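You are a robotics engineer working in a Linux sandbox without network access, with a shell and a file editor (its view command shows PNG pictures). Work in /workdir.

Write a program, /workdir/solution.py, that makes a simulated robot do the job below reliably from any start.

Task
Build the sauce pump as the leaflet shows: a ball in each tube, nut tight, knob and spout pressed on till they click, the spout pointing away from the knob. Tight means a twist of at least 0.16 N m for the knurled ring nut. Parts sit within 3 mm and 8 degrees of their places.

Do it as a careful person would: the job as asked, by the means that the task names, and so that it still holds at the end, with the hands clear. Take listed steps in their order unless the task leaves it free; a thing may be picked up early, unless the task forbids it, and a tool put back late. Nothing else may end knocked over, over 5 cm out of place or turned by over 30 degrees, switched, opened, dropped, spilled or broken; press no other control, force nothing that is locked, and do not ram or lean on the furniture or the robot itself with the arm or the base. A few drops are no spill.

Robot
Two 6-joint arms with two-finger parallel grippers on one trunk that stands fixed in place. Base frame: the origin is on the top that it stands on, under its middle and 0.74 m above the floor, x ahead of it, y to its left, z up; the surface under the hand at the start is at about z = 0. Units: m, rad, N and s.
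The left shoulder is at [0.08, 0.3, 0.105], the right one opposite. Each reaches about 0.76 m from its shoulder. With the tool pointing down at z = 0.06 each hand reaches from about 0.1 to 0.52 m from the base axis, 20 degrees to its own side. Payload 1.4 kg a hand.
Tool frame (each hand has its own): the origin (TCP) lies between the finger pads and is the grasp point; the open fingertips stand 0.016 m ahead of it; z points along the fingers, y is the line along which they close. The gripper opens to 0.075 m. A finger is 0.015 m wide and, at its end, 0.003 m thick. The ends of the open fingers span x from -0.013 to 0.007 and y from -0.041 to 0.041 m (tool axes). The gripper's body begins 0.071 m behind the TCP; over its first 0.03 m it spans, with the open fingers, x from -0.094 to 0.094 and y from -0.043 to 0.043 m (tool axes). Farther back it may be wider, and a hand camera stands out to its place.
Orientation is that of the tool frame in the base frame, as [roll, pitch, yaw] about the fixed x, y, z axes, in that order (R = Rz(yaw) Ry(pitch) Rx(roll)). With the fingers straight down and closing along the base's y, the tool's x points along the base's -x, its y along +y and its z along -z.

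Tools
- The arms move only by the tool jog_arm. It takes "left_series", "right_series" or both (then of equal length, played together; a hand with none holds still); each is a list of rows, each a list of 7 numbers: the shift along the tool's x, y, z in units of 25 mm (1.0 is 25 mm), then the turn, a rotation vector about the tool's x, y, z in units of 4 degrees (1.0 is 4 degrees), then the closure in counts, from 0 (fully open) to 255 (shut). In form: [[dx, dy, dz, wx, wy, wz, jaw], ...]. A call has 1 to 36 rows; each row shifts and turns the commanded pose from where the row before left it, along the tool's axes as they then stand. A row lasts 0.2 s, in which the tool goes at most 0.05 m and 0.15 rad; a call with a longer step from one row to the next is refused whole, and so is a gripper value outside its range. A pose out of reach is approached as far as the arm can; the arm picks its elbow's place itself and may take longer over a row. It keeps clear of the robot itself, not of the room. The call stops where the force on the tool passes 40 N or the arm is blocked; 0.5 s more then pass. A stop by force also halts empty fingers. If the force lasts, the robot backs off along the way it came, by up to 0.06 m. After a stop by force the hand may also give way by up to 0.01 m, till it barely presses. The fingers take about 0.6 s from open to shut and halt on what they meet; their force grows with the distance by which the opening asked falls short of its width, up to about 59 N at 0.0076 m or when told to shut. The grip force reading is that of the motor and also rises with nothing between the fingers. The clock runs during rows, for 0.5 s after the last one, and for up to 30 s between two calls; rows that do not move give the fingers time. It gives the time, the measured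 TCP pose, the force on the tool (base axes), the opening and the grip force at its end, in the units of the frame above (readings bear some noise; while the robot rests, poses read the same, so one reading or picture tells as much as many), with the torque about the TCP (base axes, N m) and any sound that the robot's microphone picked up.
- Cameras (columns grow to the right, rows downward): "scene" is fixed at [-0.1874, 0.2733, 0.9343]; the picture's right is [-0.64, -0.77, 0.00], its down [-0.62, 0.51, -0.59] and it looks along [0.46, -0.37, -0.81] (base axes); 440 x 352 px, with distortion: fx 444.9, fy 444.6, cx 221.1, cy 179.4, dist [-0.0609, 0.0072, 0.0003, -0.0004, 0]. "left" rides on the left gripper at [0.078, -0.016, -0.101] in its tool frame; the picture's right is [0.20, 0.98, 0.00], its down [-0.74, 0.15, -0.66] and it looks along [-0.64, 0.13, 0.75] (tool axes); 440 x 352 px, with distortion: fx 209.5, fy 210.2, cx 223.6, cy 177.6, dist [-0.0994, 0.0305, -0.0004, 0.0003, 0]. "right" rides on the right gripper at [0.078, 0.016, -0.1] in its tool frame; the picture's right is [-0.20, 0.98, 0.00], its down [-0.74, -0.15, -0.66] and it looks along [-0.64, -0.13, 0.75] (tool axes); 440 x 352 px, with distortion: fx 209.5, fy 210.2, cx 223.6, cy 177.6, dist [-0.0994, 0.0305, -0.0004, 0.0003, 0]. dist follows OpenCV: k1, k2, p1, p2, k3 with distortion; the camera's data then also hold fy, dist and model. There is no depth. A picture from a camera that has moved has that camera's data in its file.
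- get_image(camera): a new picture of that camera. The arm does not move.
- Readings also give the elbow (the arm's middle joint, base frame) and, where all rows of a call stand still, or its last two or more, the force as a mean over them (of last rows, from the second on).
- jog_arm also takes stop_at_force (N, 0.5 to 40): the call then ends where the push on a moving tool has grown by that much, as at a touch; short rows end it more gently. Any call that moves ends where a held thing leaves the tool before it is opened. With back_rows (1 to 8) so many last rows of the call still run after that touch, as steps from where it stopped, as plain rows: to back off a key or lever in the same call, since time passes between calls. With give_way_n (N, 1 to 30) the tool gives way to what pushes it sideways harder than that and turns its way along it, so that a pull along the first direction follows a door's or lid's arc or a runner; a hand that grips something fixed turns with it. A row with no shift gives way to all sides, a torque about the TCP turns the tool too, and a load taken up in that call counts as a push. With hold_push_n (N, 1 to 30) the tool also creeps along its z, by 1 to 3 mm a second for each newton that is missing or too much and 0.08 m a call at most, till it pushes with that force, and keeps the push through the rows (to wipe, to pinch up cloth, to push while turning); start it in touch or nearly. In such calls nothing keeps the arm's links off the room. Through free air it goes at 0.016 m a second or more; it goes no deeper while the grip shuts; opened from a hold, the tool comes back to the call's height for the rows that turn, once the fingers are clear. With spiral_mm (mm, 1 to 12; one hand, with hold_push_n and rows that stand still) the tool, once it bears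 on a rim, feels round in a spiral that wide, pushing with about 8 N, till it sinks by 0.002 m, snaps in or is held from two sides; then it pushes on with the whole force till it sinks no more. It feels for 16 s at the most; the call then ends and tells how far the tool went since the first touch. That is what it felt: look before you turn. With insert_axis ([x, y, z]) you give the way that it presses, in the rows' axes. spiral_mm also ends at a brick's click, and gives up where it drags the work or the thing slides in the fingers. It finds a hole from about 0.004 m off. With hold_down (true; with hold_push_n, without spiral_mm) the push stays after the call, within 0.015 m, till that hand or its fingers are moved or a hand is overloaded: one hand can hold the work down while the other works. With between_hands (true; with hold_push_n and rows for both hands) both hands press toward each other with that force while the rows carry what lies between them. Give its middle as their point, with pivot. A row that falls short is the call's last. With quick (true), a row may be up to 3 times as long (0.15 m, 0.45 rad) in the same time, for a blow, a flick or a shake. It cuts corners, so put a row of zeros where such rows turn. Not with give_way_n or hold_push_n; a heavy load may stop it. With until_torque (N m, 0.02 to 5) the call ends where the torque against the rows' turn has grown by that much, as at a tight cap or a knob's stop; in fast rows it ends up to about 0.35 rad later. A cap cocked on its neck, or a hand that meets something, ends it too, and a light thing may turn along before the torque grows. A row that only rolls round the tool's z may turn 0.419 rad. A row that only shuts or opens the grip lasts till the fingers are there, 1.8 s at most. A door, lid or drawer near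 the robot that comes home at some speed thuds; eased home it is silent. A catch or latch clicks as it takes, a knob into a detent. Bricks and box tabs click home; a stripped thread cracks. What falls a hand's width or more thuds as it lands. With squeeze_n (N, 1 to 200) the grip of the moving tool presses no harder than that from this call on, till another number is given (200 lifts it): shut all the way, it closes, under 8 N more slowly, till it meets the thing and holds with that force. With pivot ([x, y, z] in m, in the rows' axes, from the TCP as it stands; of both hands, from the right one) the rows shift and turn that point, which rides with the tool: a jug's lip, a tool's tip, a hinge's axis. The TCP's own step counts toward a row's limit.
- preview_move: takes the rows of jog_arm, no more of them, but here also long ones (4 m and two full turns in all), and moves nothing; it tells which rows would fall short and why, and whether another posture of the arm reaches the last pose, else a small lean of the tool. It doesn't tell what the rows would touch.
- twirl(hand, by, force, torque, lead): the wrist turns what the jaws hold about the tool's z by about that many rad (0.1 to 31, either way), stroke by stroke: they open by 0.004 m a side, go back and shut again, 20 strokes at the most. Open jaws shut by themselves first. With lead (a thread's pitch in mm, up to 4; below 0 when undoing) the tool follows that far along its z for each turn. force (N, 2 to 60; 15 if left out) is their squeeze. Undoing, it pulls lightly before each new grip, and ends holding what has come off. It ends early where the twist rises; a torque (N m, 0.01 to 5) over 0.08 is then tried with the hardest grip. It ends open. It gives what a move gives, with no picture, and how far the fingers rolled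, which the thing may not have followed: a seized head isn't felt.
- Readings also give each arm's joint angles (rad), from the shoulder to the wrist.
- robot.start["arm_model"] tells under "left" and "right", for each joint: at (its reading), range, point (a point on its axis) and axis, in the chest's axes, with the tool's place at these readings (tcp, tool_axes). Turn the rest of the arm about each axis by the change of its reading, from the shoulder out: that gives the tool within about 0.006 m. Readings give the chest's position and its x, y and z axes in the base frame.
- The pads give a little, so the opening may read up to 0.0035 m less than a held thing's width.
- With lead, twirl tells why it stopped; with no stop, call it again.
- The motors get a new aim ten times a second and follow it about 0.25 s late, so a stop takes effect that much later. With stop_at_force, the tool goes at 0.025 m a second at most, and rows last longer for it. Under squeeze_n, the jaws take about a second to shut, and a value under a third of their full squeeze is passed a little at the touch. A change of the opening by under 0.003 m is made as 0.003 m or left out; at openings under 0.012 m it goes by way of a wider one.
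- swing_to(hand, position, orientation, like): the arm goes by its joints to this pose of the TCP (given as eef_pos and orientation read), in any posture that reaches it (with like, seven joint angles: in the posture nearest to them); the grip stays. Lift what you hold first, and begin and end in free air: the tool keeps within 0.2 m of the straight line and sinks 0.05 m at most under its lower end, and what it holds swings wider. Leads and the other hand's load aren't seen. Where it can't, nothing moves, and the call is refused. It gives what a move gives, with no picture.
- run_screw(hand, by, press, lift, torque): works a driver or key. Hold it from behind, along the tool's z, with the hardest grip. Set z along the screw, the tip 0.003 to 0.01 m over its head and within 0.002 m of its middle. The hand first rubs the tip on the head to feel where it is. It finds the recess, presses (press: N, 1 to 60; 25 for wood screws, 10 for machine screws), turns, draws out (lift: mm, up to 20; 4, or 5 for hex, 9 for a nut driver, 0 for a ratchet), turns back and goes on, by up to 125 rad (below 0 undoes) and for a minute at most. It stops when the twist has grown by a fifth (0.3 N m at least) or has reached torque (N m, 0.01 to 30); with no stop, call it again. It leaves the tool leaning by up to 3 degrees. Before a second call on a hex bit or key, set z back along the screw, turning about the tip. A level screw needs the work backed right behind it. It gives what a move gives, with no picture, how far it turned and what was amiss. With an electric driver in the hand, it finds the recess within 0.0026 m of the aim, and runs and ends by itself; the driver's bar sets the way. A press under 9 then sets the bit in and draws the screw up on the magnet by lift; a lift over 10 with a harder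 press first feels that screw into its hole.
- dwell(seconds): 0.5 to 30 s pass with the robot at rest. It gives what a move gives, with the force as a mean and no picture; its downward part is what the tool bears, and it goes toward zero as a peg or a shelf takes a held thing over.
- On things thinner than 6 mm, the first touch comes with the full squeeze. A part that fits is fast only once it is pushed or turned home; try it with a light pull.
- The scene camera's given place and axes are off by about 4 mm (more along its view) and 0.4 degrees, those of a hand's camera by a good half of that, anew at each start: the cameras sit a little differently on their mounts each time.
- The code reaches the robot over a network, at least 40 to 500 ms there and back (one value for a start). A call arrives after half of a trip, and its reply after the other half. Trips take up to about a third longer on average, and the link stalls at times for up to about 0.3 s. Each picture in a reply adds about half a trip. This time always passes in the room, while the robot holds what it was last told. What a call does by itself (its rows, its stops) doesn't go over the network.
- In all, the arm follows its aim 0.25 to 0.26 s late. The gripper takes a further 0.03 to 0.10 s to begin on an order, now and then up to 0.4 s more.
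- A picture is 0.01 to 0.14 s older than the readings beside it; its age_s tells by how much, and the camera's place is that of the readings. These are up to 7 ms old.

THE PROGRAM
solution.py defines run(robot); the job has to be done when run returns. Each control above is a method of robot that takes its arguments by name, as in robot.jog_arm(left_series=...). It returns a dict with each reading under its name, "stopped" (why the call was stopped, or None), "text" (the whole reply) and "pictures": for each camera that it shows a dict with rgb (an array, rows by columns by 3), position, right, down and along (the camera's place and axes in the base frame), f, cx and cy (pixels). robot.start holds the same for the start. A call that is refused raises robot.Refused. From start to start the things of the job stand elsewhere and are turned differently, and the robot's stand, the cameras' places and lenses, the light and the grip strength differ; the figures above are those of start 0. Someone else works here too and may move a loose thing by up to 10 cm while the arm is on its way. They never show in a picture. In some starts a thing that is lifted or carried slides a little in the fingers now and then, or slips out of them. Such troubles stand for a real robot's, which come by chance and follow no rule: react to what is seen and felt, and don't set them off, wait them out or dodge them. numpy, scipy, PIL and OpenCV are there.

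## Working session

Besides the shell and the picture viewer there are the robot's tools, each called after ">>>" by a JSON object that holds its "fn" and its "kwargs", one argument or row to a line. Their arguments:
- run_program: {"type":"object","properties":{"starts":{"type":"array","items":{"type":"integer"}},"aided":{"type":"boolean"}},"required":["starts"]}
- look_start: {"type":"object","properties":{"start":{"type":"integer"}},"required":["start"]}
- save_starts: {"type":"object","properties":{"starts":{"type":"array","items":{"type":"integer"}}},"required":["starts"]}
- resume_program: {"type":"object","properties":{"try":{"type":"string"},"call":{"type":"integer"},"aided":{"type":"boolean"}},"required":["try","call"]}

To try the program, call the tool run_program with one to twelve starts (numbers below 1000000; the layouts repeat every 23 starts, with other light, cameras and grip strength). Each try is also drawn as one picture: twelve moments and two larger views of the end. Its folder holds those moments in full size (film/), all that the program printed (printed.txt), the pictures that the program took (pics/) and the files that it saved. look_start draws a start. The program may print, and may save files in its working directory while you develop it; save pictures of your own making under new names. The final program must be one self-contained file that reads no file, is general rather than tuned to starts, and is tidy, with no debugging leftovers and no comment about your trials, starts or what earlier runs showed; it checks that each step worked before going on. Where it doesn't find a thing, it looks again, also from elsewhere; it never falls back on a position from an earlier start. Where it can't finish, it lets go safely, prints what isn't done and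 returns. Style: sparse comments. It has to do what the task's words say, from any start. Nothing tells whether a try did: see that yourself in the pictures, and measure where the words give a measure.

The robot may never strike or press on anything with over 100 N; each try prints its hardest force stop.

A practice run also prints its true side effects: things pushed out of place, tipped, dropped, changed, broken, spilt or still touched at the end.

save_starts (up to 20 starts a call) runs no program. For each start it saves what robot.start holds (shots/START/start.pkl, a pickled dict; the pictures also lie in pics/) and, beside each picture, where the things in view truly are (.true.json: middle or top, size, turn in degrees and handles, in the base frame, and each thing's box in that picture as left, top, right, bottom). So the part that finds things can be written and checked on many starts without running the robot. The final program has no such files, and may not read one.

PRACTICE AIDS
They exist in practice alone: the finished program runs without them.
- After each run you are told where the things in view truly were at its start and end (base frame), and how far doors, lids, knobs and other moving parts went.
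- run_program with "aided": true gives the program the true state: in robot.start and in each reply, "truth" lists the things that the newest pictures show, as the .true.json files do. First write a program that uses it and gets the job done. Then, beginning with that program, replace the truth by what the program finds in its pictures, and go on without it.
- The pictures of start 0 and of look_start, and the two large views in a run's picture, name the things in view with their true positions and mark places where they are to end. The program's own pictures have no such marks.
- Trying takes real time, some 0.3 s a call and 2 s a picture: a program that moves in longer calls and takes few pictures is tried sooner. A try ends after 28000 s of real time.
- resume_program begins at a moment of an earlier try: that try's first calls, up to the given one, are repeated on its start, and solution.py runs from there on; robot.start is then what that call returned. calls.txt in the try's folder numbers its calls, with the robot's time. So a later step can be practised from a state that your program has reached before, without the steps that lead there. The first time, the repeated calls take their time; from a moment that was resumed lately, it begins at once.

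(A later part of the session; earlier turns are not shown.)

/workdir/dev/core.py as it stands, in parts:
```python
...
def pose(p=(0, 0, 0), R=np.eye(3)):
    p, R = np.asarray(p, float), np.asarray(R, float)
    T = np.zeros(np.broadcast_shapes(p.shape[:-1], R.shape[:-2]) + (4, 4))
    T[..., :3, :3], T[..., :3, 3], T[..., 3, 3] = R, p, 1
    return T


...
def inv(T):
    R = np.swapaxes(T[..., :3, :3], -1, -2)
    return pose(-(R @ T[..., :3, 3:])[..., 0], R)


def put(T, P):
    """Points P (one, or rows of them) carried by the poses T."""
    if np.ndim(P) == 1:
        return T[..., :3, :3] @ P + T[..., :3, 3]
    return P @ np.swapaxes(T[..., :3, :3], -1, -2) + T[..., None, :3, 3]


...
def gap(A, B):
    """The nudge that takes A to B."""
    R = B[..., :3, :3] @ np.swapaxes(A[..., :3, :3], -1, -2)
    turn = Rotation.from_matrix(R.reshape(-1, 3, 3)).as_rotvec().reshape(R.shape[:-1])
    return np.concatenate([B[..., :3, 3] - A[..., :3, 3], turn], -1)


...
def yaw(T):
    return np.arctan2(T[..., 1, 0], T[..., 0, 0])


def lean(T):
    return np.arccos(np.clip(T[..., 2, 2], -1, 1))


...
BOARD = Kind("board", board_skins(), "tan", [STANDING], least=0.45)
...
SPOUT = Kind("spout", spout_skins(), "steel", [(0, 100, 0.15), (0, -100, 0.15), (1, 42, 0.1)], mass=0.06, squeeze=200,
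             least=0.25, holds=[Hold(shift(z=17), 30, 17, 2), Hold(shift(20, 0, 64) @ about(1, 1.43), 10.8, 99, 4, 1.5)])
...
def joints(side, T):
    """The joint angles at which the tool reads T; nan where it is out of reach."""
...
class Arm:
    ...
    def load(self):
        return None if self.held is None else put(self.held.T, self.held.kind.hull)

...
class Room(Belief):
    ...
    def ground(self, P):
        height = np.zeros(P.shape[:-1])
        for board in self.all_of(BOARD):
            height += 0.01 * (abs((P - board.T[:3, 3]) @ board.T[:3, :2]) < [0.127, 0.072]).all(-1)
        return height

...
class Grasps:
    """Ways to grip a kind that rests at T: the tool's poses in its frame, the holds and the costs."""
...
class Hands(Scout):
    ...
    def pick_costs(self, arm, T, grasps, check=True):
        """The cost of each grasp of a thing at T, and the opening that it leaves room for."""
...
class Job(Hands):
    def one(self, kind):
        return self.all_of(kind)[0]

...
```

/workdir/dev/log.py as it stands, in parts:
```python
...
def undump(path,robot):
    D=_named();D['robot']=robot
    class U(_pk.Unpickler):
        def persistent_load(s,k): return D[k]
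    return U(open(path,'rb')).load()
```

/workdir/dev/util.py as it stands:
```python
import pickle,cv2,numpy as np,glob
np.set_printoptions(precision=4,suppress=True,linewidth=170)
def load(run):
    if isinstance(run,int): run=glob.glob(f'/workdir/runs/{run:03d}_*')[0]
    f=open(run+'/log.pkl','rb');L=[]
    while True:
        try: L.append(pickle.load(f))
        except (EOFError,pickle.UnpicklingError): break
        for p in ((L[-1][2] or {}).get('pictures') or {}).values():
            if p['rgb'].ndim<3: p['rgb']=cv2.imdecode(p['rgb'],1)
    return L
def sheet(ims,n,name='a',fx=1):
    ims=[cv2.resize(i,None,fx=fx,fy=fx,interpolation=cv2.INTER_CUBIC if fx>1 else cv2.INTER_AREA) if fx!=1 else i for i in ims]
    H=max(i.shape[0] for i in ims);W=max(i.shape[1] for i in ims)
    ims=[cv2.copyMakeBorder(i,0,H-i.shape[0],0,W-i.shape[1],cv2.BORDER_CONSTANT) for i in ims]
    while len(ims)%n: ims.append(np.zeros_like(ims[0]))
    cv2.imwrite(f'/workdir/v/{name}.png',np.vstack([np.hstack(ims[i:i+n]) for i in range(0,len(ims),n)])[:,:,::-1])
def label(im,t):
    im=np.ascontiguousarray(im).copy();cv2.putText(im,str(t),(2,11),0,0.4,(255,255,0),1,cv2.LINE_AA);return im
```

```bash
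cd /workdir && cat dev/log.py dev/trace.py dev/pl.py dev/fake.py; ls runs | tail -30
```

```text
import pickle as _pk, time as _time, traceback as _tb, os as _os
np.set_printoptions(precision=3,suppress=True,linewidth=200)
class Logged:
    def __init__(s,robot):
        s.r=robot; s.start=robot.start; s.Refused=robot.Refused; s.f=open('log.pkl','wb'); s.n=0; s.t=0; s.truth={}; s.put('start',{},robot.start)
    def put(s,n,a,r):
        s.t=r.get('time',s.t)
        if r.get('pictures') and r.get('truth') is not None: s.last=r['truth']
        r=dict(r); r['pictures']={k:{**p,'rgb':cv2.imencode('.png',np.asarray(p['rgb'],np.uint8)[:(400 if k=='scene' else ROWS)])[1]} for k,p in (r.get('pictures') or {}).items()}
        _pk.dump((n,a,r),s.f); s.f.flush()
    def __getattr__(s,n):
        def f(**a):
            r=getattr(s.r,n)(**a); s.n+=1; s.put(n,a,r); return r
        return f
KINDS={'sauce crock':CROCK,'pump body':BODY,'plunger':PLUNGER,'pump lid':LID,'knurled ring nut':NUT,'portion collar':COLLAR,'pump knob':KNOB,'valve ball':BALL,'parts board':BOARD,'leaflet':LEAFLET,'pump spring':SPRING,'pump spout':SPOUT}
def tpose(o): return shift(*o['centre'][:2],o['foot_top_z'][0])@about(2,np.radians(o['yaw']))
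def _named():
    D={k:v for k,v in globals().items() if isinstance(v,(type,Kind,Shape))}
    for k,v in list(D.items()):
        if isinstance(v,Kind):
            D[k+'.shape']=v.shape
            for i,h in enumerate(v.holds): D[f'{k}.h{i}']=h
    for k in ('FINGERS','STOUT_FINGERS'):
        for i,h in enumerate(globals()[k]): D[f'{k}{i}']=h
    return D
def dump(job,path):
    ids={id(v):k for k,v in _named().items() if not(isinstance(v,type) and v.__module__!=Kind.__module__)};ids[id(job.robot)]='robot'
    class P(_pk.Pickler):
        def persistent_id(s,o): return ids.get(id(o))
    views,job.views=job.views,job.views[-2:]
    with open(path,'wb') as f: P(f).dump(job)
    job.views=views
def undump(path,robot):
    D=_named();D['robot']=robot
    class U(_pk.Unpickler):
        def persistent_load(s,k): return D[k]
    return U(open(path,'rb')).load()

_out=None;_R=None;_depth=[0]
def say(*a):
    global _out
    if _out is None: _out=open('dev.txt','w')
    print(f'{_R.n:4d} {_R.t:6.1f} {_time.process_time():5.1f}',' '*_depth[0],*a,file=_out,flush=True)
def _nm(o):
    if isinstance(o,Thing): return o.kind.name
    if isinstance(o,(Kind,Arm)): return o.name
    if isinstance(o,(float,np.floating)): return f'{o:.3f}'
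    if isinstance(o,(int,bool,np.bool_,np.integer,str)) or o is None: return str(o)
    if isinstance(o,tuple): return '('+' '.join(map(_nm,o))+')'
    if isinstance(o,np.ndarray) and o.shape==(4,4): return f'T{(o[:3,3]*1000).round(1)}l{np.degrees(lean(o)):.0f}y{np.degrees(yaw(o)):.0f}'
    if isinstance(o,Seat): return 'seat' if o.base else 'spare'
    return '.'
def _wrap(cls,name,after=None,enter=False):
    f=getattr(cls,name)
    def g(s,*a,**k):
        if enter: say('>',name,*map(_nm,a))
        _depth[0]+=1
        try: r=f(s,*a,**k)
        except Trouble as e:
            _depth[0]-=1
            if not getattr(e,'told',0): say('!!',name,e);e.told=1
            raise
        _depth[0]-=1
        if not enter or r is not None: say(name,*map(_nm,a),'=',_nm(r),*(after(s,r,*a) if after else ()))
        return r
    setattr(cls,name,g)
_sup={};_fit=fit
def fit(items,S):
    r=_fit(items,S)
    for it,x,s,l in zip(items,r[0],r[3],r[4]): _sup[it[1]]=(s,l,size(x[:3])*1000,r[5])
    return r
_obs=Belief.observe
def _observe(s,view,things,sure=False):
    _sup.clear();r=_obs(s,view,things,sure)
    view.note=getattr(view,'note','')+' '+' '.join(f"{t.kind.name[:4]}{'+' if ok else '-'}{_sup[t.kind.shape][0]*100:.0f}"+(f'/{_sup[t.kind.shape][2]:.1f}mm' if len(things)==1 else '') for t,ok in r.items())
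    if not hasattr(view,'n'): view.n=_R.n
    _pk.dump((view.n,view.T,[(t.kind.name,t.where()) for t in s.things],view.free.shape),_shots);_shots.flush()
    return r
Belief.observe=_observe
_wrap(Scout,'look',lambda s,r,*a:[s.views[-1].note,*(['held',_nm(a[0].held.T)] if a[0].held else [])])
_wrap(Scout,'best_guess');_wrap(Belief,'calibrate',lambda s,r,V:[round(sum(v.found for v in V)),sum(v.found>0 for v in V),len(V)]);_wrap(Hands,'plan',lambda s,r,*a:[_nm(r[1])])
_wrap(Arm,'reach',lambda s,r,T,*a:['miss',(gap(s.tool(),T)[:3]*1000).round(1),'bias',(s.bias*1000).round()])
_wrap(Arm,'set_jaw',lambda s,r,*a:['w',round(s.width*1000,1)])
_wrap(Hands,'height');_wrap(Hands,'stroke');_wrap(Hands,'round_grip',lambda s,r,*a:[_nm(r[1][0]),len(r[1])] if r[0] else []);_wrap(Hands,'swivel');_wrap(Job,'peer',enter=True);_wrap(Scout,'look_over',enter=True)
for _n in ('inspect',): _wrap(Job,_n,enter=True)
for _n in ('locate','pick','lower','sink','release','press'):
    if hasattr(Hands,_n): _wrap(Hands,_n,enter=True)
_read=Arm.read
def _rd(s,reply):
    _read(s,reply)
    if _R and (reply.get('stopped') or any(w in reply['text'].lower() for w in ('sound','click','thud','hear','crack'))): say('TEXT',reply.get('stopped'),[l for l in reply['text'].splitlines() if l.startswith('heard')])
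Arm.read=_rd
def start_dev(robot,resume=None):
    global _R,_shots
    _R=Logged(robot);_shots=open('shots.pkl','wb')
    return Job(_R) if resume is None else undump(resume,_R)
def truth_line():
    return ' | '.join(f"{KINDS[o['name']].name} {o['centre'][:2]} {o['foot_top_z']} y{o['yaw']:.0f} t{o['tilt']}" for o in getattr(_R,'last',[]) if o['name'] in KINDS and o['foot_top_z'][1]>.012 and KINDS[o['name']] not in(LEAFLET,BOARD) and any(size(np.subtract(o['centre'],p['centre'])[:2])<.08 for p in _R.last if p['name']=='sauce crock'))
"""offline dry run of the job with the truth in place of pictures"""
from rp import *
from fake import Fake
import sys,time,traceback
class J(Job):
    def look(s,arm,focus=None): s.views.append(None);return True
    def sight(s,arm,t): return True
    def grip(s,arm,thing,G,hold):
        arm.jaw=255*(1-hold.width/OPEN);arm.width=hold.width;thing.lay,thing.hand,thing.hold,thing.contact,arm.held=thing.T,arm,hold,np.zeros(3),thing;thing.T=inv(G)
    def peer(s,m):
        n=len(s.views);Job.peer(s,m);s.note.append('p' if len(s.views)>n else 'NOPEER')
    def hush(s): s.arms[0].heard=''
    def press(s,arm): s.arms[0].heard='snap'
    def inspect(s,t): pass
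    def stroke(s,arm,path,tw):
        s.ns=getattr(s,'ns',0)+1;arm.drive(path)
        if s.ns==2: s.one(NUT).T=over(s.one(NUT).T,-.009)
        return s.ns>1,len(path)-1
    def round_grip(s,thing,c,w,turns):
        arm,G=Job.round_grip(s,thing,c,w,turns);s.note.append(f"R{np.degrees(turns[-1]):.0f}"+(f"{arm.name[0]}{180-np.degrees(lean(G[0])):.0f}" if arm else 'x'));return arm,G
    def has_hold(s,arm): return True
    def height(s,*a): return 0
    def touch_up(s,arm,thing,goal,tol): arm.drive(arm.line(goal()))
    def plan(s,thing,seat):
        r=Job.plan(s,thing,seat)
        if thing.hand is None: s.note.append(f"{r[0].name[0]}{180-np.degrees(lean(r[4].poses()[r[5]]@r[1])):.0f}"+('' if r[4] is seat else '~'))
        return r
def setup(n):
    j=J(Fake(n));j.rim=ConvexHull([[-.05,-.8],[.75,-.8],[.75,.55],[-.05,.55]]).equations;j.note=[]
    for a in j.arms: a.first_view=View(j.robot.start['pictures'][a.name],a,[]);a.usable=True;a.errors[:]=0;a.sag=lambda q:0;a.drive=(lambda a:lambda path,*x,**k:(setattr(a,'goal',np.atleast_2d(path)[-1]),setattr(a,'q',a.goal)))(a);a.set_jaw=(lambda a:lambda o,s=None:(setattr(a,'width',o if s is None else .046),setattr(a,'jaw',255*(1-o/OPEN))))(a);a.aim_known=True
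    tr=alltruth(n)
    try: tr=tr+[o for o in pickle.load(open('/workdir/dev/extra.pkl','rb'))[n%23] if not any(p['name']==o['name'] and size(np.subtract(p['centre'],o['centre']))<.004 for p in tr)]
    except Exception: pass
    for o in tr:
        k=KINDS.get(o['name'])
        if k is None: continue
        T=tpose(o)
        if k is BALL: T=shift(*o['centre'][:2],.01*(o['centre'][2]>.012))
        elif o['tilt']>3:
            R=about(2,np.radians(o['yaw']))@about(*((1,np.radians(o['tilt'])) if k is not SPOUT or o['tilt']<60 else (0,np.radians(o['tilt']))))
            T=shift(*(o['centre']-put(R,k.shape.middle)))@R;T=over(T,max(0,-put(T,k.corners)[:,2].min()))
        j.add(k,T,resting(.001))
    if not j.all_of(LEAFLET): j.add(LEAFLET,shift(.637,-.093)@about(2,np.radians(-75)),resting(.001))
    return j
if __name__=='__main__':
  for n in map(int,sys.argv[1:]):
    j=setup(n);t0=time.time();out=[]
    for name,step in j.steps()[1:]:
        j.note=[]
        try: step()
        except Trouble as e:
            j.note.append('!'+str(e)[4:])
            for a in j.arms:
                if a.held: j.things.remove(a.held);a.held=None
                a.goal=a.q=j.stance(a,0);a.parked=True
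        except (ValueError,IndexError) as e: j.note.append('?'+(str(e)[:30] if 'empty' not in str(e) else ''))
        out.append(name[:3]+':'+','.join(j.note))
    print(n,' '.join(out),round(time.time()-t0),flush=True)
"""kinematic stand-in for the robot, to catch errors before a real run"""
from util import *
import core as C, json
from scipy.spatial.transform import Rotation as Ro
class Fake:
    class Refused(Exception): pass
    def __init__(s,n):
        s.start=pickle.load(open(f'/workdir/shots/{n}/start.pkl','rb'));s.t=0;s.w={}
        D=[]
        for f in glob.glob(f'/workdir/shots/{n}/pics/*.true.json'):
            t=json.load(open(f));D+=t if isinstance(t,list) else t['things']
        s.start['truth']=s.truth=D;s.T={};s.M={}
        for h in ('left','right'):
            s.T[h]=C.pose(s.start[h+'_eef_pos'],Ro.from_euler('xyz',s.start[h+'_orientation']).as_matrix());s.M[h]=C.inv(s.T[h])@C.seen_pose(s.start['pictures'][h]);s.w[h]=.075
    def rep(s):
        r=dict(stopped=None,text='',time=s.t,pictures={})
        for h,T in s.T.items(): r.update({h+'_eef_pos':T[:3,3].tolist(),h+'_orientation':Ro.from_matrix(T[:3,:3]).as_euler('xyz').tolist(),h+'_gripper_width':s.w[h]})
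        return r
    def swing_to(s,hand,position,orientation): s.T[hand]=C.pose(position,Ro.from_euler('xyz',orientation).as_matrix());s.t+=1;return s.rep()
    def jog_arm(s,**k):
        for h in s.T:
            for r in k.get(h+'_series',[]):
                r=np.array(r);assert C.size(r[:3])<=2 and C.size(r[3:6])*np.radians(4)<=.15
                s.T[h]=s.T[h]@C.nudge(np.eye(4),r[:6]*np.repeat([.025,np.radians(4)],3));s.t+=.2;s.w[h]=.075*(1-r[6]/255)
        s.t+=.8;return s.rep()
    def get_image(s,camera):
        T=s.T[camera]@s.M[camera];s.t+=.4
        return dict(truth=s.truth,pictures={camera:{**s.start['pictures'][camera],'position':T[:3,3],'right':T[:3,0],'down':T[:3,1],'along':T[:3,2]}})
if __name__=='__main__':
    import runpy,sys,os;os.chdir('/tmp');r=Fake(int(sys.argv[1]));runpy.run_path('/workdir/solution.py')['run'](r);print('time',r.t)
014_start0
014_start1
014_start3
014_start5
015_start0
015_start1
015_start3
015_start5
016_start1
016_start3
016_start4
016_start5
017_start1
018_start1
019_start1
020_start1
020_start3
020_start4
020_start5
020_start6
020_start8
021_start10
021_start11
021_start4
021_start5
021_start6
021_start7
021_start8
021_start9
022_start11
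```

```bash
cd /workdir && cat dev/tr.py dev/lg.sh dev/sh.py dev/rp.py | head -80; grep -n "sink\|lower\|height" runs/021_start11/dev.txt | awk -F: '$1>0' | tail -40 | cut -c1-120 | head -30
```

```text
"""tr.py run n0 n1 names: truth per call when it changes"""
from sh import *
import sys
L=load('/workdir/runs/'+sys.argv[1]);n0,n1=int(sys.argv[2]),int(sys.argv[3]);names=sys.argv[4].split(',');last=None
for n,(f,a,r) in enumerate(L):
    if n0<=n<=n1 and r and r.get('truth'):
        s=' | '.join(f"{KINDS[o['name']].name[:5]} {o['centre'][0]*1000:.0f},{o['centre'][1]*1000:.0f},{o['foot_top_z'][0]*1000:.0f} y{o['yaw']:.0f} t{o['tilt']:.0f}" for o in r['truth'] if o['name'] in KINDS and KINDS[o['name']].name in names)
        if s!=last: print(n,f[:3],s)
        last=s
#!/bin/bash
# lg.sh run [from-pattern] [width]
awk -v p="${2:-STEP 1}" '$0~p{f=1} f' /workdir/runs/$1/dev.txt | sed -E 's/ +/ /g; s/ = None//; s/\[ /[/g; s/ \]/]/g' | cut -d' ' -f2,5- | cut -c1-${3:-150}
"""sh.py run n1 n2 ... : overlay of believed things on the pictures at those calls (last fit); -z crop zoom"""
from rp import *
import sys
def shots(run):
    f=open(f'/workdir/runs/{run}/shots.pkl','rb');S=[]
    while True:
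        try:S.append(pickle.load(f))
        except Exception:break
    return S
BY={k.name:k for k in KINDS.values()}
class A0: pass
def mkview(pic,T):
    v=View.__new__(View);v.rgb=pic['rgb'];v.f=np.array([pic['f'],pic.get('fy',pic['f'])]);v.c=np.array([pic['cx'],pic['cy']]);v.k=np.asarray(pic['dist'],float);v.T=T;v.others=[];v.free=np.ones(v.rgb.shape[:2],bool);return v
if __name__=='__main__':
    a=sys.argv[1:];opt={x[1]:x[2:] for x in a if x[0]=='-'};a=[x for x in a if x[0]!='-']
    run=a[0];L=load('/workdir/runs/'+run);S=shots(run);ims=[]
    fx=float(opt.get('x',1.5));box=[int(x) for x in opt['c'].split(',')] if 'c' in opt else None
    for n in map(int,a[1:]):
        pic=list(L[n][2]['pictures'].values())[0]
        s=[s for s in S if s[0]==n]
        if s and 'r' not in opt:
            s=s[0 if 'f' in opt else -1];v=mkview(pic,s[1]);im=overlay(v,[(BY[k].shape,T) for k,T in s[2]],fx)
        else: im=cv2.resize(pic['rgb'],None,fx=fx,fy=fx,interpolation=cv2.INTER_CUBIC)
        if box: im=im[int(box[1]*fx):int(box[3]*fx),int(box[0]*fx):int(box[2]*fx)]
        ims.append(label(im,n))
    sheet(ims,int(opt.get('n',2)))
"""offline replay helpers"""
from util import *
import core as C, json
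from core import *
exec(open('/workdir/dev/log.py').read())
class Stub:
    def __init__(s,L): s.start=L[0][2]; s.next=None
    def get_image(s,camera): return s.next
def alltruth(n):
    D={}
    for f in glob.glob(f'/workdir/shots/{n%23}/pics/*.true.json'):
        t=json.load(open(f))
        for o in (t if isinstance(t,list) else t['things']): D[(o['name'],tuple(o['centre']))]=o
    return list(D.values())
def logtruth(L):
    D={}
    for n,a,r in L:
        for o in r.get('truth') or []:
            k=o['name']
            if k in KINDS and not any(p['name']==k and size(np.subtract(p['centre'],o['centre']))<.004 for p in D.values()): D[len(D)]=o
    return list(D.values())
def replay(L,room,upto=None):
    for i,(n,a,r) in enumerate(L[:upto]):
        if n=='get_image' and a['camera']!='scene':
            room.robot.next=r
            v=room.photograph(room.arms[a['camera']=='right']); v.i=i
            yield v
        elif n in('jog_arm','swing_to'):
            for arm in room.arms:
                if arm.name+'_series' in a or a.get('hand')==arm.name: arm.read(r)
def overlay(v,things,fx=2,col=(255,0,255),T=None):
    im=cv2.resize(v.rgb,None,fx=fx,fy=fx,interpolation=cv2.INTER_CUBIC)
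    sol=[(t.kind.shape,t.where()) if hasattr(t,'kind') else t for t in things]
    for k,(sh,T) in enumerate(sol):
        i=v.visible_edges(sh,T,[s for j,s in enumerate(sol) if j!=k])
        P=put(T,sh.P[i]);uv=v.project(P);uv=uv[v.sees(uv)]
        for u in ((uv+.5)*fx-.5).round().astype(int):
            if 0<=u[1]<im.shape[0] and 0<=u[0]<im.shape[1]: im[u[1],u[0]]=col
    return im
ORD=[CROCK,BOARD,LEAFLET,KNOB,BODY,LID,NUT,COLLAR,PLUNGER,SPRING,SPOUT,BALL]
def calibrated(path):
    L=load(path);room=Room(Stub(L));tr=logtruth(L)
1402:1644 4440.6 105.0    height right seat 1 = 0.022
1403:1645 4443.9 105.1    height right seat 1 = 0.021
1404:1646 4448.2 105.1    height right seat 1 = 0.021
1405:1647 4450.6 105.1    height right seat 1 = 0.020
1406:1648 4455.0 105.1    height right seat 1 = 0.020
1407:1649 4457.4 105.1    height right seat 1 = 0.020
1408:1650 4461.8 105.1    height right seat 1 = 0.020
1409:1651 4464.2 105.1    height right seat 1 = 0.019
1410:1651 4464.2 105.1   sink right seat 1 0.009 0.003 = False
1417:1664 4492.8 105.4   > sink right seat 1 0.009 0.003
1418:1664 4492.8 105.4    height right seat 1 = 0.021
1419:1665 4495.9 105.4    height right seat 1 = 0.018
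1420:1666 4500.3 105.5    height right seat 1 = 0.017
1421:1667 4502.7 105.5    height right seat 1 = 0.017
1422:1668 4507.1 105.5    height right seat 1 = 0.017
1423:1669 4509.5 105.5    height right seat 1 = 0.017
1424:1670 4513.9 105.5    height right seat 1 = 0.016
1425:1671 4516.3 105.5    height right seat 1 = 0.017
1426:1671 4516.3 105.5   sink right seat 1 0.009 0.003 = False
1433:1686 4550.5 105.8   > sink right seat 1 0.009 0.003
1434:1686 4550.5 105.8    height right seat 1 = 0.023
1435:1687 4553.7 105.9    height right seat 1 = 0.020
1436:1688 4558.1 105.9    height right seat 1 = 0.019
1437:1689 4560.5 105.9    height right seat 1 = 0.019
1438:1690 4564.9 105.9    height right seat 1 = 0.018
1439:1691 4567.3 105.9    height right seat 1 = 0.019
1440:1692 4571.7 105.9    height right seat 1 = 0.017
1441:1693 4574.1 105.9    height right seat 1 = 0.017
1442:1693 4574.1 105.9   sink right seat 1 0.009 0.003 = False
1449:1704 4597.0 106.2   > sink right seat 1 0.009 0.003
```

```bash
cd /workdir && awk '$1>=600 && $1<=640' runs/021_start11/dev.txt | sed -E 's/ +/ /g' | cut -c1-190 | head -40; dev/py - <<'E'
from rp import *
L=load('/workdir/runs/021_start11')
for n in range(612,632):
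    f,a,r=L[n]
    if f!='jog_arm': print(n,f);continue
    T=pose(r['right_eef_pos'],Rotation.from_euler('xyz',r['right_orientation']).as_matrix());q=joints(-1.,T)
    o=[o for o in r.get('truth') or [] if o['name']=='pump spout']
    print(n,len(a['right_series']),(T[:3,3]*1000).round(1),(q*1000).round(),[(o['centre'],o['foot_top_z'],o['tilt'],o['yaw']) for o in o])
E
```

```text
 600 1422.1 79.5 height right seat 6 = 0.001
 600 1422.1 79.5 sink right seat 6 0 0.006 = True
 600 1422.1 79.5 > release right 0.052
 601 1423.5 79.6 set_jaw 0.052 = None w 52.2
 603 1425.7 79.6 look right knob = True leaf+87 croc+35 lid+54 body+44 nut+49 coll+37 coll+37 knob+61/1.9mm
 603 1425.7 79.6 truth crock [0.306, -0.118] [0.0, 0.11] y134 t0 | body [0.306, -0.119] [0.008, 0.138] y-48 t0 | spring [0.286, -0.096] [0.04, 0.09] y-49 t0 | plunger [0.286, -0.095] [0.09, 
 603 1425.7 79.6 ==== STEP 12 knob clicked
 603 1425.7 80.1 round_grip knob . 0.040 . = (right .) T[-1.4 -1.1 -0.8]l156y-142 2
 605 1428.7 80.2 look right knob = True leaf+86 boar-20 lid+54 body+45 nut+52 coll+37 coll+37 knob+61/0.1mm
 608 1438.0 80.2 reach T[282.7 -97.3 214.1]l156y-142 0.002 = None miss [ 0.1 1.1 -0.1] bias [-2. -7. -9. 7. -6. -4.]
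 609 1438.0 80.3 look right knob = True leaf+89 boar-19 lid+52 body+45 plun+37 nut+51 coll+29 knob+65/0.2mm
 610 1440.9 80.3 set_jaw 0 200 = None w 40.7
 611 1442.4 80.3 swivel right 0.000 = None
 611 1442.4 80.3 > press right
 617 1454.3 80.3 TEXT None ['heard: snap']
 618 1456.8 80.3 > release right 0.060
 619 1458.2 80.3 set_jaw 0.060 = None w 60.6
 620 1460.3 80.3 truth crock [0.306, -0.118] [0.0, 0.11] y134 t0 | body [0.306, -0.119] [0.008, 0.138] y-48 t0 | spring [0.286, -0.096] [0.04, 0.09] y-49 t0 | plunger [0.286, -0.095] [0.09, 
 620 1460.3 80.3 ==== STEP 13 spout on
 620 1460.3 80.7 plan spout seat = (right T[ 0. 1.1 19.6]l113y-91 . 0.050 seat 1) T[ 0. 1.1 19.6]l113y-91
 620 1460.3 80.7 > pick right spout T[ 0. 1.1 19.6]l113y-91 . 0.050
 622 1467.9 80.9 look right spout = True spou+35/0.8mm
 623 1471.9 80.9 reach T[ 240.7 -366.7 36.3]l139y97 0.002 = None miss [-0.5 0.1 0.1] bias [-1. -2. -2. 2. -1. -1.]
 624 1471.9 81.0 look right spout = True boar+57 spou+33/0.2mm
 625 1475.6 81.0 reach T[ 242. -381.1 19.6]l139y97 0.001 = None miss [-0.6 -0.2 -0.1] bias [-1. -2. -2. 2. -1. -1.]
 626 1475.6 81.0 look right spout = True spou+35/0.6mm
 627 1479.2 81.0 reach T[ 242. -381.1 19.5]l139y97 0.001 = None miss [-0.7 1.1 -0.3] bias [-1. -2. -2. 2. -1. -1.]
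 628 1479.2 81.0 look right spout = True spou+33/0.4mm
 629 1481.5 81.0 set_jaw 0 200 = None w 29.1
 631 1483.5 81.1 look right spout = True spou+49/0.7mm held T[-17.4 -0.4 8.8]l114y-89
 631 1483.5 81.1 plan spout seat = (right T[ 0.1 0.8 19.5]l114y-88 . 0.000 seat 1) T[ 0.1 0.8 19.5]l114y-88
 631 1483.5 81.1 > lower right seat 1
 633 1494.2 83.3 look right spout = True leaf+96 knob+66 lid+52 plun+35 nut+55 coll+48 spou+58/0.1mm held T[-17.5 -0.5 8.8]l114y-89
 637 1506.3 83.3 reach T[ 326.1 -145.8 161.9]l113y105 0.001 = None miss [-0.1 0.6 0.3] bias [ 2. -1. -6. 13. -6. -14.]
 638 1506.3 83.4 look right spout = True leaf+95 knob+63 lid+52 plun+38 nut+50 coll+45 spou+57/0.2mm held T[-17.6 -0.4 8.6]l114y-89
 638 1506.3 83.4 > sink right seat 1 0.009 0.003
 638 1506.3 83.4 height right seat 1 = 0.021
 639 1509.4 83.4 height right seat 1 = 0.016
 640 1513.8 83.4 height right seat 1 = 0.011
612 5 [283.5 -94.3 213.5] [ 742.  -53. 1533. 1238. 1600.  122.] [([0.213, -0.366, 0.013], [-0.013, 0.04], 106, -177.0)]
613 5 [283.5 -94.6 213.1] [ 742.  -50. 1531. 1241. 1601.  122.] [([0.213, -0.366, 0.013], [-0.013, 0.04], 106, -177.0)]
614 5 [283.8 -94.8 212.6] [ 740.  -50. 1533. 1239. 1599.  119.] [([0.213, -0.366, 0.013], [-0.013, 0.04], 106, -177.0)]
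615 5 [283.5 -94.6 212.2] [ 743.  -50. 1534. 1239. 1601.  119.] [([0.213, -0.366, 0.013], [-0.013, 0.04], 106, -177.0)]
616 5 [282.6 -94.6 211.8] [ 745.  -51. 1536. 1240. 1602.  121.] [([0.213, -0.366, 0.013], [-0.013, 0.04], 106, -177.0)]
617 5 [282.8 -95.4 210.2] [ 742.  -49. 1541. 1239. 1602.  121.] [([0.213, -0.366, 0.013], [-0.013, 0.04], 106, -177.0)]
618 7 [284.2 -94.  212.6] [ 743.  -53. 1537. 1232. 1602.  119.] [([0.213, -0.366, 0.013], [-0.013, 0.04], 106, -177.0)]
619 1 [284.3 -94.1 212.7] [ 743.  -52. 1536. 1232. 1603.  120.] [([0.213, -0.366, 0.013], [-0.013, 0.04], 106, -177.0)]
620 6 [ 269.7 -105.   255.8] [ 748.  -48. 1345. 1419. 1603.  130.] [([0.213, -0.366, 0.013], [-0.013, 0.04], 106, -177.0)]
621 30 [ 241.3 -349.6   55. ] [ 140. -335. 2428. 1078. 2276. 1657.] [([0.213, -0.366, 0.013], [-0.013, 0.04], 106, -177.0)]
622 get_image
623 11 [ 245.2 -369.3   34.3] [  30. -317. 2505.  897. 2279. 1524.] [([0.213, -0.366, 0.013], [-0.013, 0.04], 106, -177.0)]
624 get_image
625 10 [ 246.9 -383.1   17.9] [ -48. -288. 2559.  758. 2273. 1428.] [([0.213, -0.366, 0.013], [-0.013, 0.04], 106, -177.0)]
626 get_image
627 9 [ 246.3 -384.3   17.9] [ -60. -296. 2562.  751. 2265. 1411.] [([0.213, -0.366, 0.013], [-0.013, 0.04], 106, -177.0)]
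628 get_image
629 2 [ 246.3 -384.4   17.9] [ -60. -297. 2563.  750. 2265. 1411.] [([0.212, -0.366, 0.013], [-0.013, 0.04], 106, -177.0)]
630 5 [ 245.2 -383.3   47. ] [ -56. -349. 2471.  904. 2264. 1414.] [([0.21, -0.366, 0.043], [0.016, 0.07], 106, -177.0)]
631 get_image
```

```bash
cd /workdir && dev/py - <<'E'
from rp import *
for run,lo,hi in (('021_start11',636,650),):
  L=load('/workdir/runs/'+run)
  for n in range(lo,hi):
    f,a,r=L[n]
    o=[o for o in r.get('truth') or [] if o['name']=='pump spout']
    if f!='jog_arm': print(n,f,[(o['centre'],o['foot_top_z'],o['tilt'],o['yaw']) for o in o]);continue
    T=pose(r['right_eef_pos'],Rotation.from_euler('xyz',r['right_orientation']).as_matrix());q=joints(-1.,T)
    if n==lo+1: T0=T
    print(n,len(a['right_series']),(T[:3,3]*1000).round(1),np.degrees(gap(T0,T)[3:]).round(1) if n>lo else '',(q*1000).round(),[(o['centre'],o['foot_top_z'],o['tilt'],o['yaw']) for o in o])
E
dev/py dev/sh.py 021_start11 638 -x2 -n1
```

```text
636 9 [ 328.4 -145.4  162.6]  [ -44.  310. 1919. 1376.  456. 1060.] [([0.297, -0.151, 0.179], [0.141, 0.218], 0, -167.0)]
637 9 [ 328.9 -144.9  162.2] [0. 0. 0.] [ -42.  309. 1921. 1367.  454. 1065.] [([0.297, -0.15, 0.179], [0.14, 0.217], 1, -167.0)]
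638 get_image [([0.297, -0.15, 0.179], [0.14, 0.217], 1, -167.0)]
639 7 [ 329.6 -144.   157.4] [ 0.7 -0.5 -0.5] [ -41.  313. 1943. 1328.  439. 1072.] [([0.298, -0.149, 0.174], [0.134, 0.213], 1, -167.0)]
640 17 [ 329.6 -146.2  152.5] [-1.  -0.1 -0. ] [ -45.  318. 1936. 1329.  471. 1078.] [([0.298, -0.151, 0.169], [0.131, 0.208], 1, -167.0)]
641 7 [ 329.7 -144.7  154. ] [ 0.  -0.1 -0.2] [ -42.  322. 1940. 1329.  452. 1071.] [([0.298, -0.151, 0.17], [0.132, 0.209], 1, -167.0)]
642 17 [ 329.3 -145.2  152.8] [-0.1  0.3 -0.4] [ -44.  322. 1945. 1327.  453. 1076.] [([0.298, -0.151, 0.17], [0.131, 0.208], 0, -167.0)]
643 7 [ 329.1 -145.5  153.5] [ 0.2  0.1 -0.2] [ -45.  323. 1943. 1332.  451. 1065.] [([0.297, -0.151, 0.17], [0.131, 0.209], 1, -167.0)]
644 7 [ 330.2 -145.2  153.8] [ 0.9  0.4 -0.9] [ -46.  324. 1951. 1323.  435. 1074.] [([0.299, -0.151, 0.171], [0.132, 0.21], 1, -168.0)]
645 17 [ 328.7 -145.7  152.9] [-0.  -0.  -0.2] [ -46.  321. 1946. 1329.  454. 1067.] [([0.297, -0.152, 0.169], [0.131, 0.208], 1, -167.0)]
646 7 [ 329.5 -145.5  152.6] [ 0.2  0.2 -0.7] [ -46.  320. 1951. 1319.  447. 1078.] [([0.298, -0.151, 0.17], [0.131, 0.208], 1, -167.0)]
647 17 [ 329.3 -145.4  152.4] [-0.2  0.5 -0.3] [ -44.  323. 1944. 1329.  456. 1077.] [([0.298, -0.151, 0.169], [0.131, 0.208], 0, -167.0)]
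648 7 [ 329.6 -145.7  152.4] [ 0.1  0.5 -0.4] [ -46.  327. 1943. 1332.  452. 1071.] [([0.298, -0.151, 0.169], [0.131, 0.208], 0, -167.0)]
649 17 [ 328.8 -146.3  152.7] [ 0.1  0.5 -0.4] [ -48.  325. 1945. 1335.  453. 1066.] [([0.297, -0.152, 0.17], [0.131, 0.208], 1, -167.0)]
python3.13: can't open file '/workdir/dev/dev/sh.py': [Errno 2] No such file or directory
```

```bash
cd /workdir && cat dev/p_exp.py; cut -c1-170 runs/022_start11/dev.txt | grep -v "look\|reach\|set_jaw" | tail -45
```

```text
def run(robot):
    job=start_dev(robot,RESUME[0])
    def tz():
        o=[o for o in _R.last if o['name']=='pump spout'][0];b=[o for o in _R.last if o['name']=='pump body']
        return f"{o['centre'][0]*1000:.0f},{o['centre'][1]*1000:.0f},{o['foot_top_z'][0]*1000:.0f}y{o['yaw']:.0f}t{o['tilt']}"+(f"/b{b[0]['centre'][0]*1000:.0f},{b[0]['centre'][1]*1000:.0f}t{b[0]['tilt']}" if b else '')
    def lower(arm,seat,index):
        s=job;s.park(s.other(arm))
        s.travel(arm,arm.solve(s.aligned(arm,seat,index,seat.clear+.012)));s.check_hold(arm)
        a=np.linspace(0,2*np.pi,17)[1:];z=0*a
        plans={'push':[(f,np.zeros((6,6))) for f in (3,6,9,12)],
               'twist':[(4,np.c_[z,z,z,z,z,t*np.sin(a)]) for t in (.1,.2,.3)],
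               'tilt':[(4,np.c_[z,z,z,t*np.cos(a)*np.sin(a/2),t*np.sin(a)*np.sin(a/2),z]) for t in (.04,.07,.1)],
               'rose':[(4,np.c_[t*np.cos(a)*np.sin(2*a),t*np.sin(a)*np.sin(2*a),z,z,z,z]) for t in (.003,.005,.007)]}
        for name in ['twist','tilt','rose','push','twist','tilt','rose']:
            for _ in range(2):
                arm.reach(s.aligned(arm,seat,index,seat.entry+.005),.001);s.look(arm)
            arm.drive(arm.solve(np.array([s.aligned(arm,seat,index,h) for h in np.linspace(seat.entry+.003,.005,9)])),shake=1.5)
            out=[name,tz()]
            for f,X in plans[name]:
                h=s.height(arm,seat,index)
                if h<.005: break
                W=s.aligned(arm,seat,index,h);c=shift(*(W@arm.held.T)[:3,3]+[0,0,.008])
                path=arm.solve(c@nudge(np.eye(4),X)@inv(c)@W)
                if not leeway(path).min()>-.25: out.append('limit');continue
                arm.drive(path,arm.effort(path,-f*UP,arm.held.T[:3,3]),shake=1.5)
                out.append(f'{f}N {tz()} h{s.height(arm,seat,index)*1000:.0f}')
            print(*out)
            if s.clicked(): print('clicked');raise KeyError
            arm.drive(arm.solve(np.array([s.aligned(arm,seat,index,h) for h in np.linspace(s.height(arm,seat,index),seat.entry+.008,9)])),shake=1.5)
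        raise KeyError
    job.lower=lower
    try: job.spout()
    except KeyError: pass
  21 1521.4   7.3  height right seat 1 = 0.003
  21 1521.4   7.3  height right seat 1 = 0.003
  21 1521.4   7.3  height right seat 1 = 0.003
  29 1540.1   7.5  height right seat 1 = 0.018
  30 1544.5   7.5  height right seat 1 = 0.015
  30 1544.5   7.5  height right seat 1 = 0.015
  31 1548.9   7.5  height right seat 1 = 0.003
  31 1548.9   7.5  height right seat 1 = 0.003
  31 1548.9   7.5  height right seat 1 = 0.003
  38 1564.8   7.7  height right seat 1 = 0.018
  39 1569.2   7.7  height right seat 1 = 0.017
  39 1569.2   7.7  height right seat 1 = 0.017
  40 1573.6   7.7  height right seat 1 = 0.017
  40 1573.6   7.7  height right seat 1 = 0.017
  41 1578.0   7.8  height right seat 1 = 0.005
  41 1578.0   7.8  height right seat 1 = 0.005
  48 1594.0   8.0  height right seat 1 = 0.018
  49 1596.4   8.0  height right seat 1 = 0.018
  49 1596.4   8.0  height right seat 1 = 0.018
  50 1598.7   8.0  height right seat 1 = 0.016
  50 1598.7   8.0  height right seat 1 = 0.016
  51 1601.1   8.0  height right seat 1 = 0.016
  51 1601.1   8.0  height right seat 1 = 0.016
  52 1603.6   8.0  height right seat 1 = 0.015
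  52 1603.6   8.0  height right seat 1 = 0.015
  61 1625.4   8.2  height right seat 1 = 0.018
  62 1629.8   8.2  height right seat 1 = 0.007
  62 1629.8   8.2  height right seat 1 = 0.007
  63 1634.2   8.2  height right seat 1 = 0.001
  63 1634.2   8.2  height right seat 1 = 0.001
  63 1634.2   8.2  height right seat 1 = 0.001
  70 1650.3   8.5  height right seat 1 = 0.018
  71 1654.7   8.5  height right seat 1 = 0.017
  71 1654.7   8.5  height right seat 1 = 0.017
  72 1659.1   8.5  height right seat 1 = 0.006
  72 1659.1   8.5  height right seat 1 = 0.006
  73 1663.5   8.5  height right seat 1 = 0.001
  73 1663.5   8.5  height right seat 1 = 0.001
  82 1685.1   8.7  height right seat 1 = 0.018
  83 1689.5   8.7  height right seat 1 = 0.018
  83 1689.5   8.7  height right seat 1 = 0.018
  84 1693.9   8.7  height right seat 1 = 0.018
  84 1693.9   8.7  height right seat 1 = 0.018
  85 1698.3   8.7  height right seat 1 = 0.015
  85 1698.3   8.7  height right seat 1 = 0.015
```

```bash
cd /workdir && cat runs/022_start11/printed.txt | cut -c1-260; cat dev/py; dev/py - <<'E'
from rp import *
import glob
for run in ('021_start4','021_start8','021_start5'):
    print(run, sorted(x.split('/')[-1] for x in glob.glob(f'/workdir/runs/{run}/*.pkl')))
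job=undump('/workdir/runs/021_start4/state13.pkl',None)
for t in job.things: print(t.kind.name,(t.T[:3,3]*1000).round(),np.degrees(lean(t.T)).round(),np.degrees(yaw(t.T)).round())
sp=job.one(SPOUT)
g=Grasps(SPOUT,sp.T,float(job.ground(put(sp.T,SPOUT.holds[0].frame[:3,3]))))
print(len(g.T),[(h.width,(g.holds==h).sum()) for h in SPOUT.holds], float(job.ground(put(sp.T,SPOUT.holds[0].frame[:3,3]))))
for arm in job.arms:
    for chk in (False,True):
        c,o=job.pick_costs(arm,sp.T,g,chk);print(arm.name,chk,[(np.isfinite(c[g.holds==h]).sum(),c[g.holds==h].min().round(2)) for h in SPOUT.holds])
print(put(sp.T,SPOUT.corners)[:,2].min(),sp.T.round(3))
print(put(inv(job.one(BOARD).T),sp.T[:3,3]))
E
```

```text
twist 296,-149,140y-167t1/b306,-118t0 4N 296,-149,140y-167t1/b306,-118t0 h8 4N 296,-149,140y-167t1/b306,-118t0 h3
tilt 297,-149,140y-167t1/b308,-112t0 4N 297,-149,140y-167t1/b308,-112t0 h15 4N 297,-149,140y-167t1/b308,-112t0 h3
rose 298,-150,140y-167t1/b308,-112t0 4N 298,-150,140y-167t1/b308,-112t0 h17 4N 298,-150,140y-167t1/b308,-112t0 h17 4N 298,-150,140y-167t1/b308,-112t0 h5
push 297,-150,140y-167t1/b308,-112t0 3N 297,-150,140y-167t1/b308,-112t0 h18 6N 297,-150,140y-167t1/b308,-112t0 h16 9N 297,-150,140y-167t1/b308,-112t0 h16 12N 297,-150,140y-167t1/b308,-112t0 h15
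twist 298,-151,140y-167t1/b308,-111t0 4N 298,-151,140y-167t1/b308,-111t0 h7 4N 298,-151,140y-167t1/b308,-111t0 h1
tilt 297,-150,140y-167t1/b308,-112t0 4N 297,-150,140y-167t1/b308,-112t0 h17 4N 297,-150,140y-167t1/b308,-112t0 h6 4N 297,-150,140y-167t1/b308,-112t0 h1
rose 298,-149,140y-167t1/b308,-112t0 4N 298,-149,140y-167t1/b308,-112t0 h18 4N 298,-149,140y-167t1/b308,-112t0 h18 4N 298,-149,140y-167t1/b308,-112t0 h15
#!/bin/bash
cd /workdir/dev; OMP_NUM_THREADS=1 OPENBLAS_NUM_THREADS=1 PYTHONPATH=/workdir/dev:$PYTHONPATH exec python "$@"
021_start4 ['fail.pkl', 'log.pkl', 'shots.pkl', 'state0.pkl', 'state1.pkl', 'state10.pkl', 'state11.pkl', 'state12.pkl', 'state13.pkl', 'state2.pkl', 'state3.pkl', 'state4.pkl', 'state5.pkl', 'state6.pkl', 'state7.pkl', 'state8.pkl', 'state9.pkl', 'trouble537.pkl']
021_start8 ['fail.pkl', 'log.pkl', 'shots.pkl', 'state0.pkl', 'state1.pkl', 'state10.pkl', 'state11.pkl', 'state12.pkl', 'state13.pkl', 'state2.pkl', 'state3.pkl', 'state4.pkl', 'state5.pkl', 'state6.pkl', 'state7.pkl', 'state8.pkl', 'state9.pkl', 'trouble619.pkl', 'trouble624.pkl', 'trouble625.pkl']
021_start5 ['fail.pkl', 'log.pkl', 'shots.pkl', 'state0.pkl', 'state1.pkl', 'trouble157.pkl', 'trouble159.pkl', 'trouble164.pkl', 'trouble166.pkl', 'trouble171.pkl', 'trouble173.pkl', 'trouble60.pkl', 'trouble94.pkl']
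leaflet [638. -27.   0.] 0.0 -75.0
board [ 434. -395.   -0.] 0.0 -84.0
crock [339. -91.   0.] 0.0 -93.0
knob [ 336. -123.  192.] 0.0 -33.0
lid [338. -92. 110.] 0.0 86.0
body [340. -93.   8.] 0.0 87.0
plunger [ 337. -122.   89.] 0.0 -93.0
nut [ 336. -123.  121.] 1.0 -169.0
collar [ 337. -123.  145.] 1.0 147.0
collar [ 335. -123.  159.] 0.0 -3.0
spout [ 519. -386.   15.] 89.0 -173.0
324 [(0.03, np.int64(162)), (0.0108, np.int64(162))] 0.0
left False [(np.int64(0), np.float64(inf)), (np.int64(0), np.float64(inf))]
left True [(np.int64(0), np.float64(inf)), (np.int64(0), np.float64(inf))]
right False [(np.int64(62), np.float64(0.81)), (np.int64(38), np.float64(1.89))]
right True [(np.int64(0), np.float64(inf)), (np.int64(0), np.float64(inf))]
3.012828577009241e-06 [[-0.992 -0.012 -0.127  0.519]
 [-0.127 -0.017  0.992 -0.386]
 [-0.014  1.     0.015  0.015]
 [ 0.     0.     0.     1.   ]]
[-0.     0.086  0.015]
```

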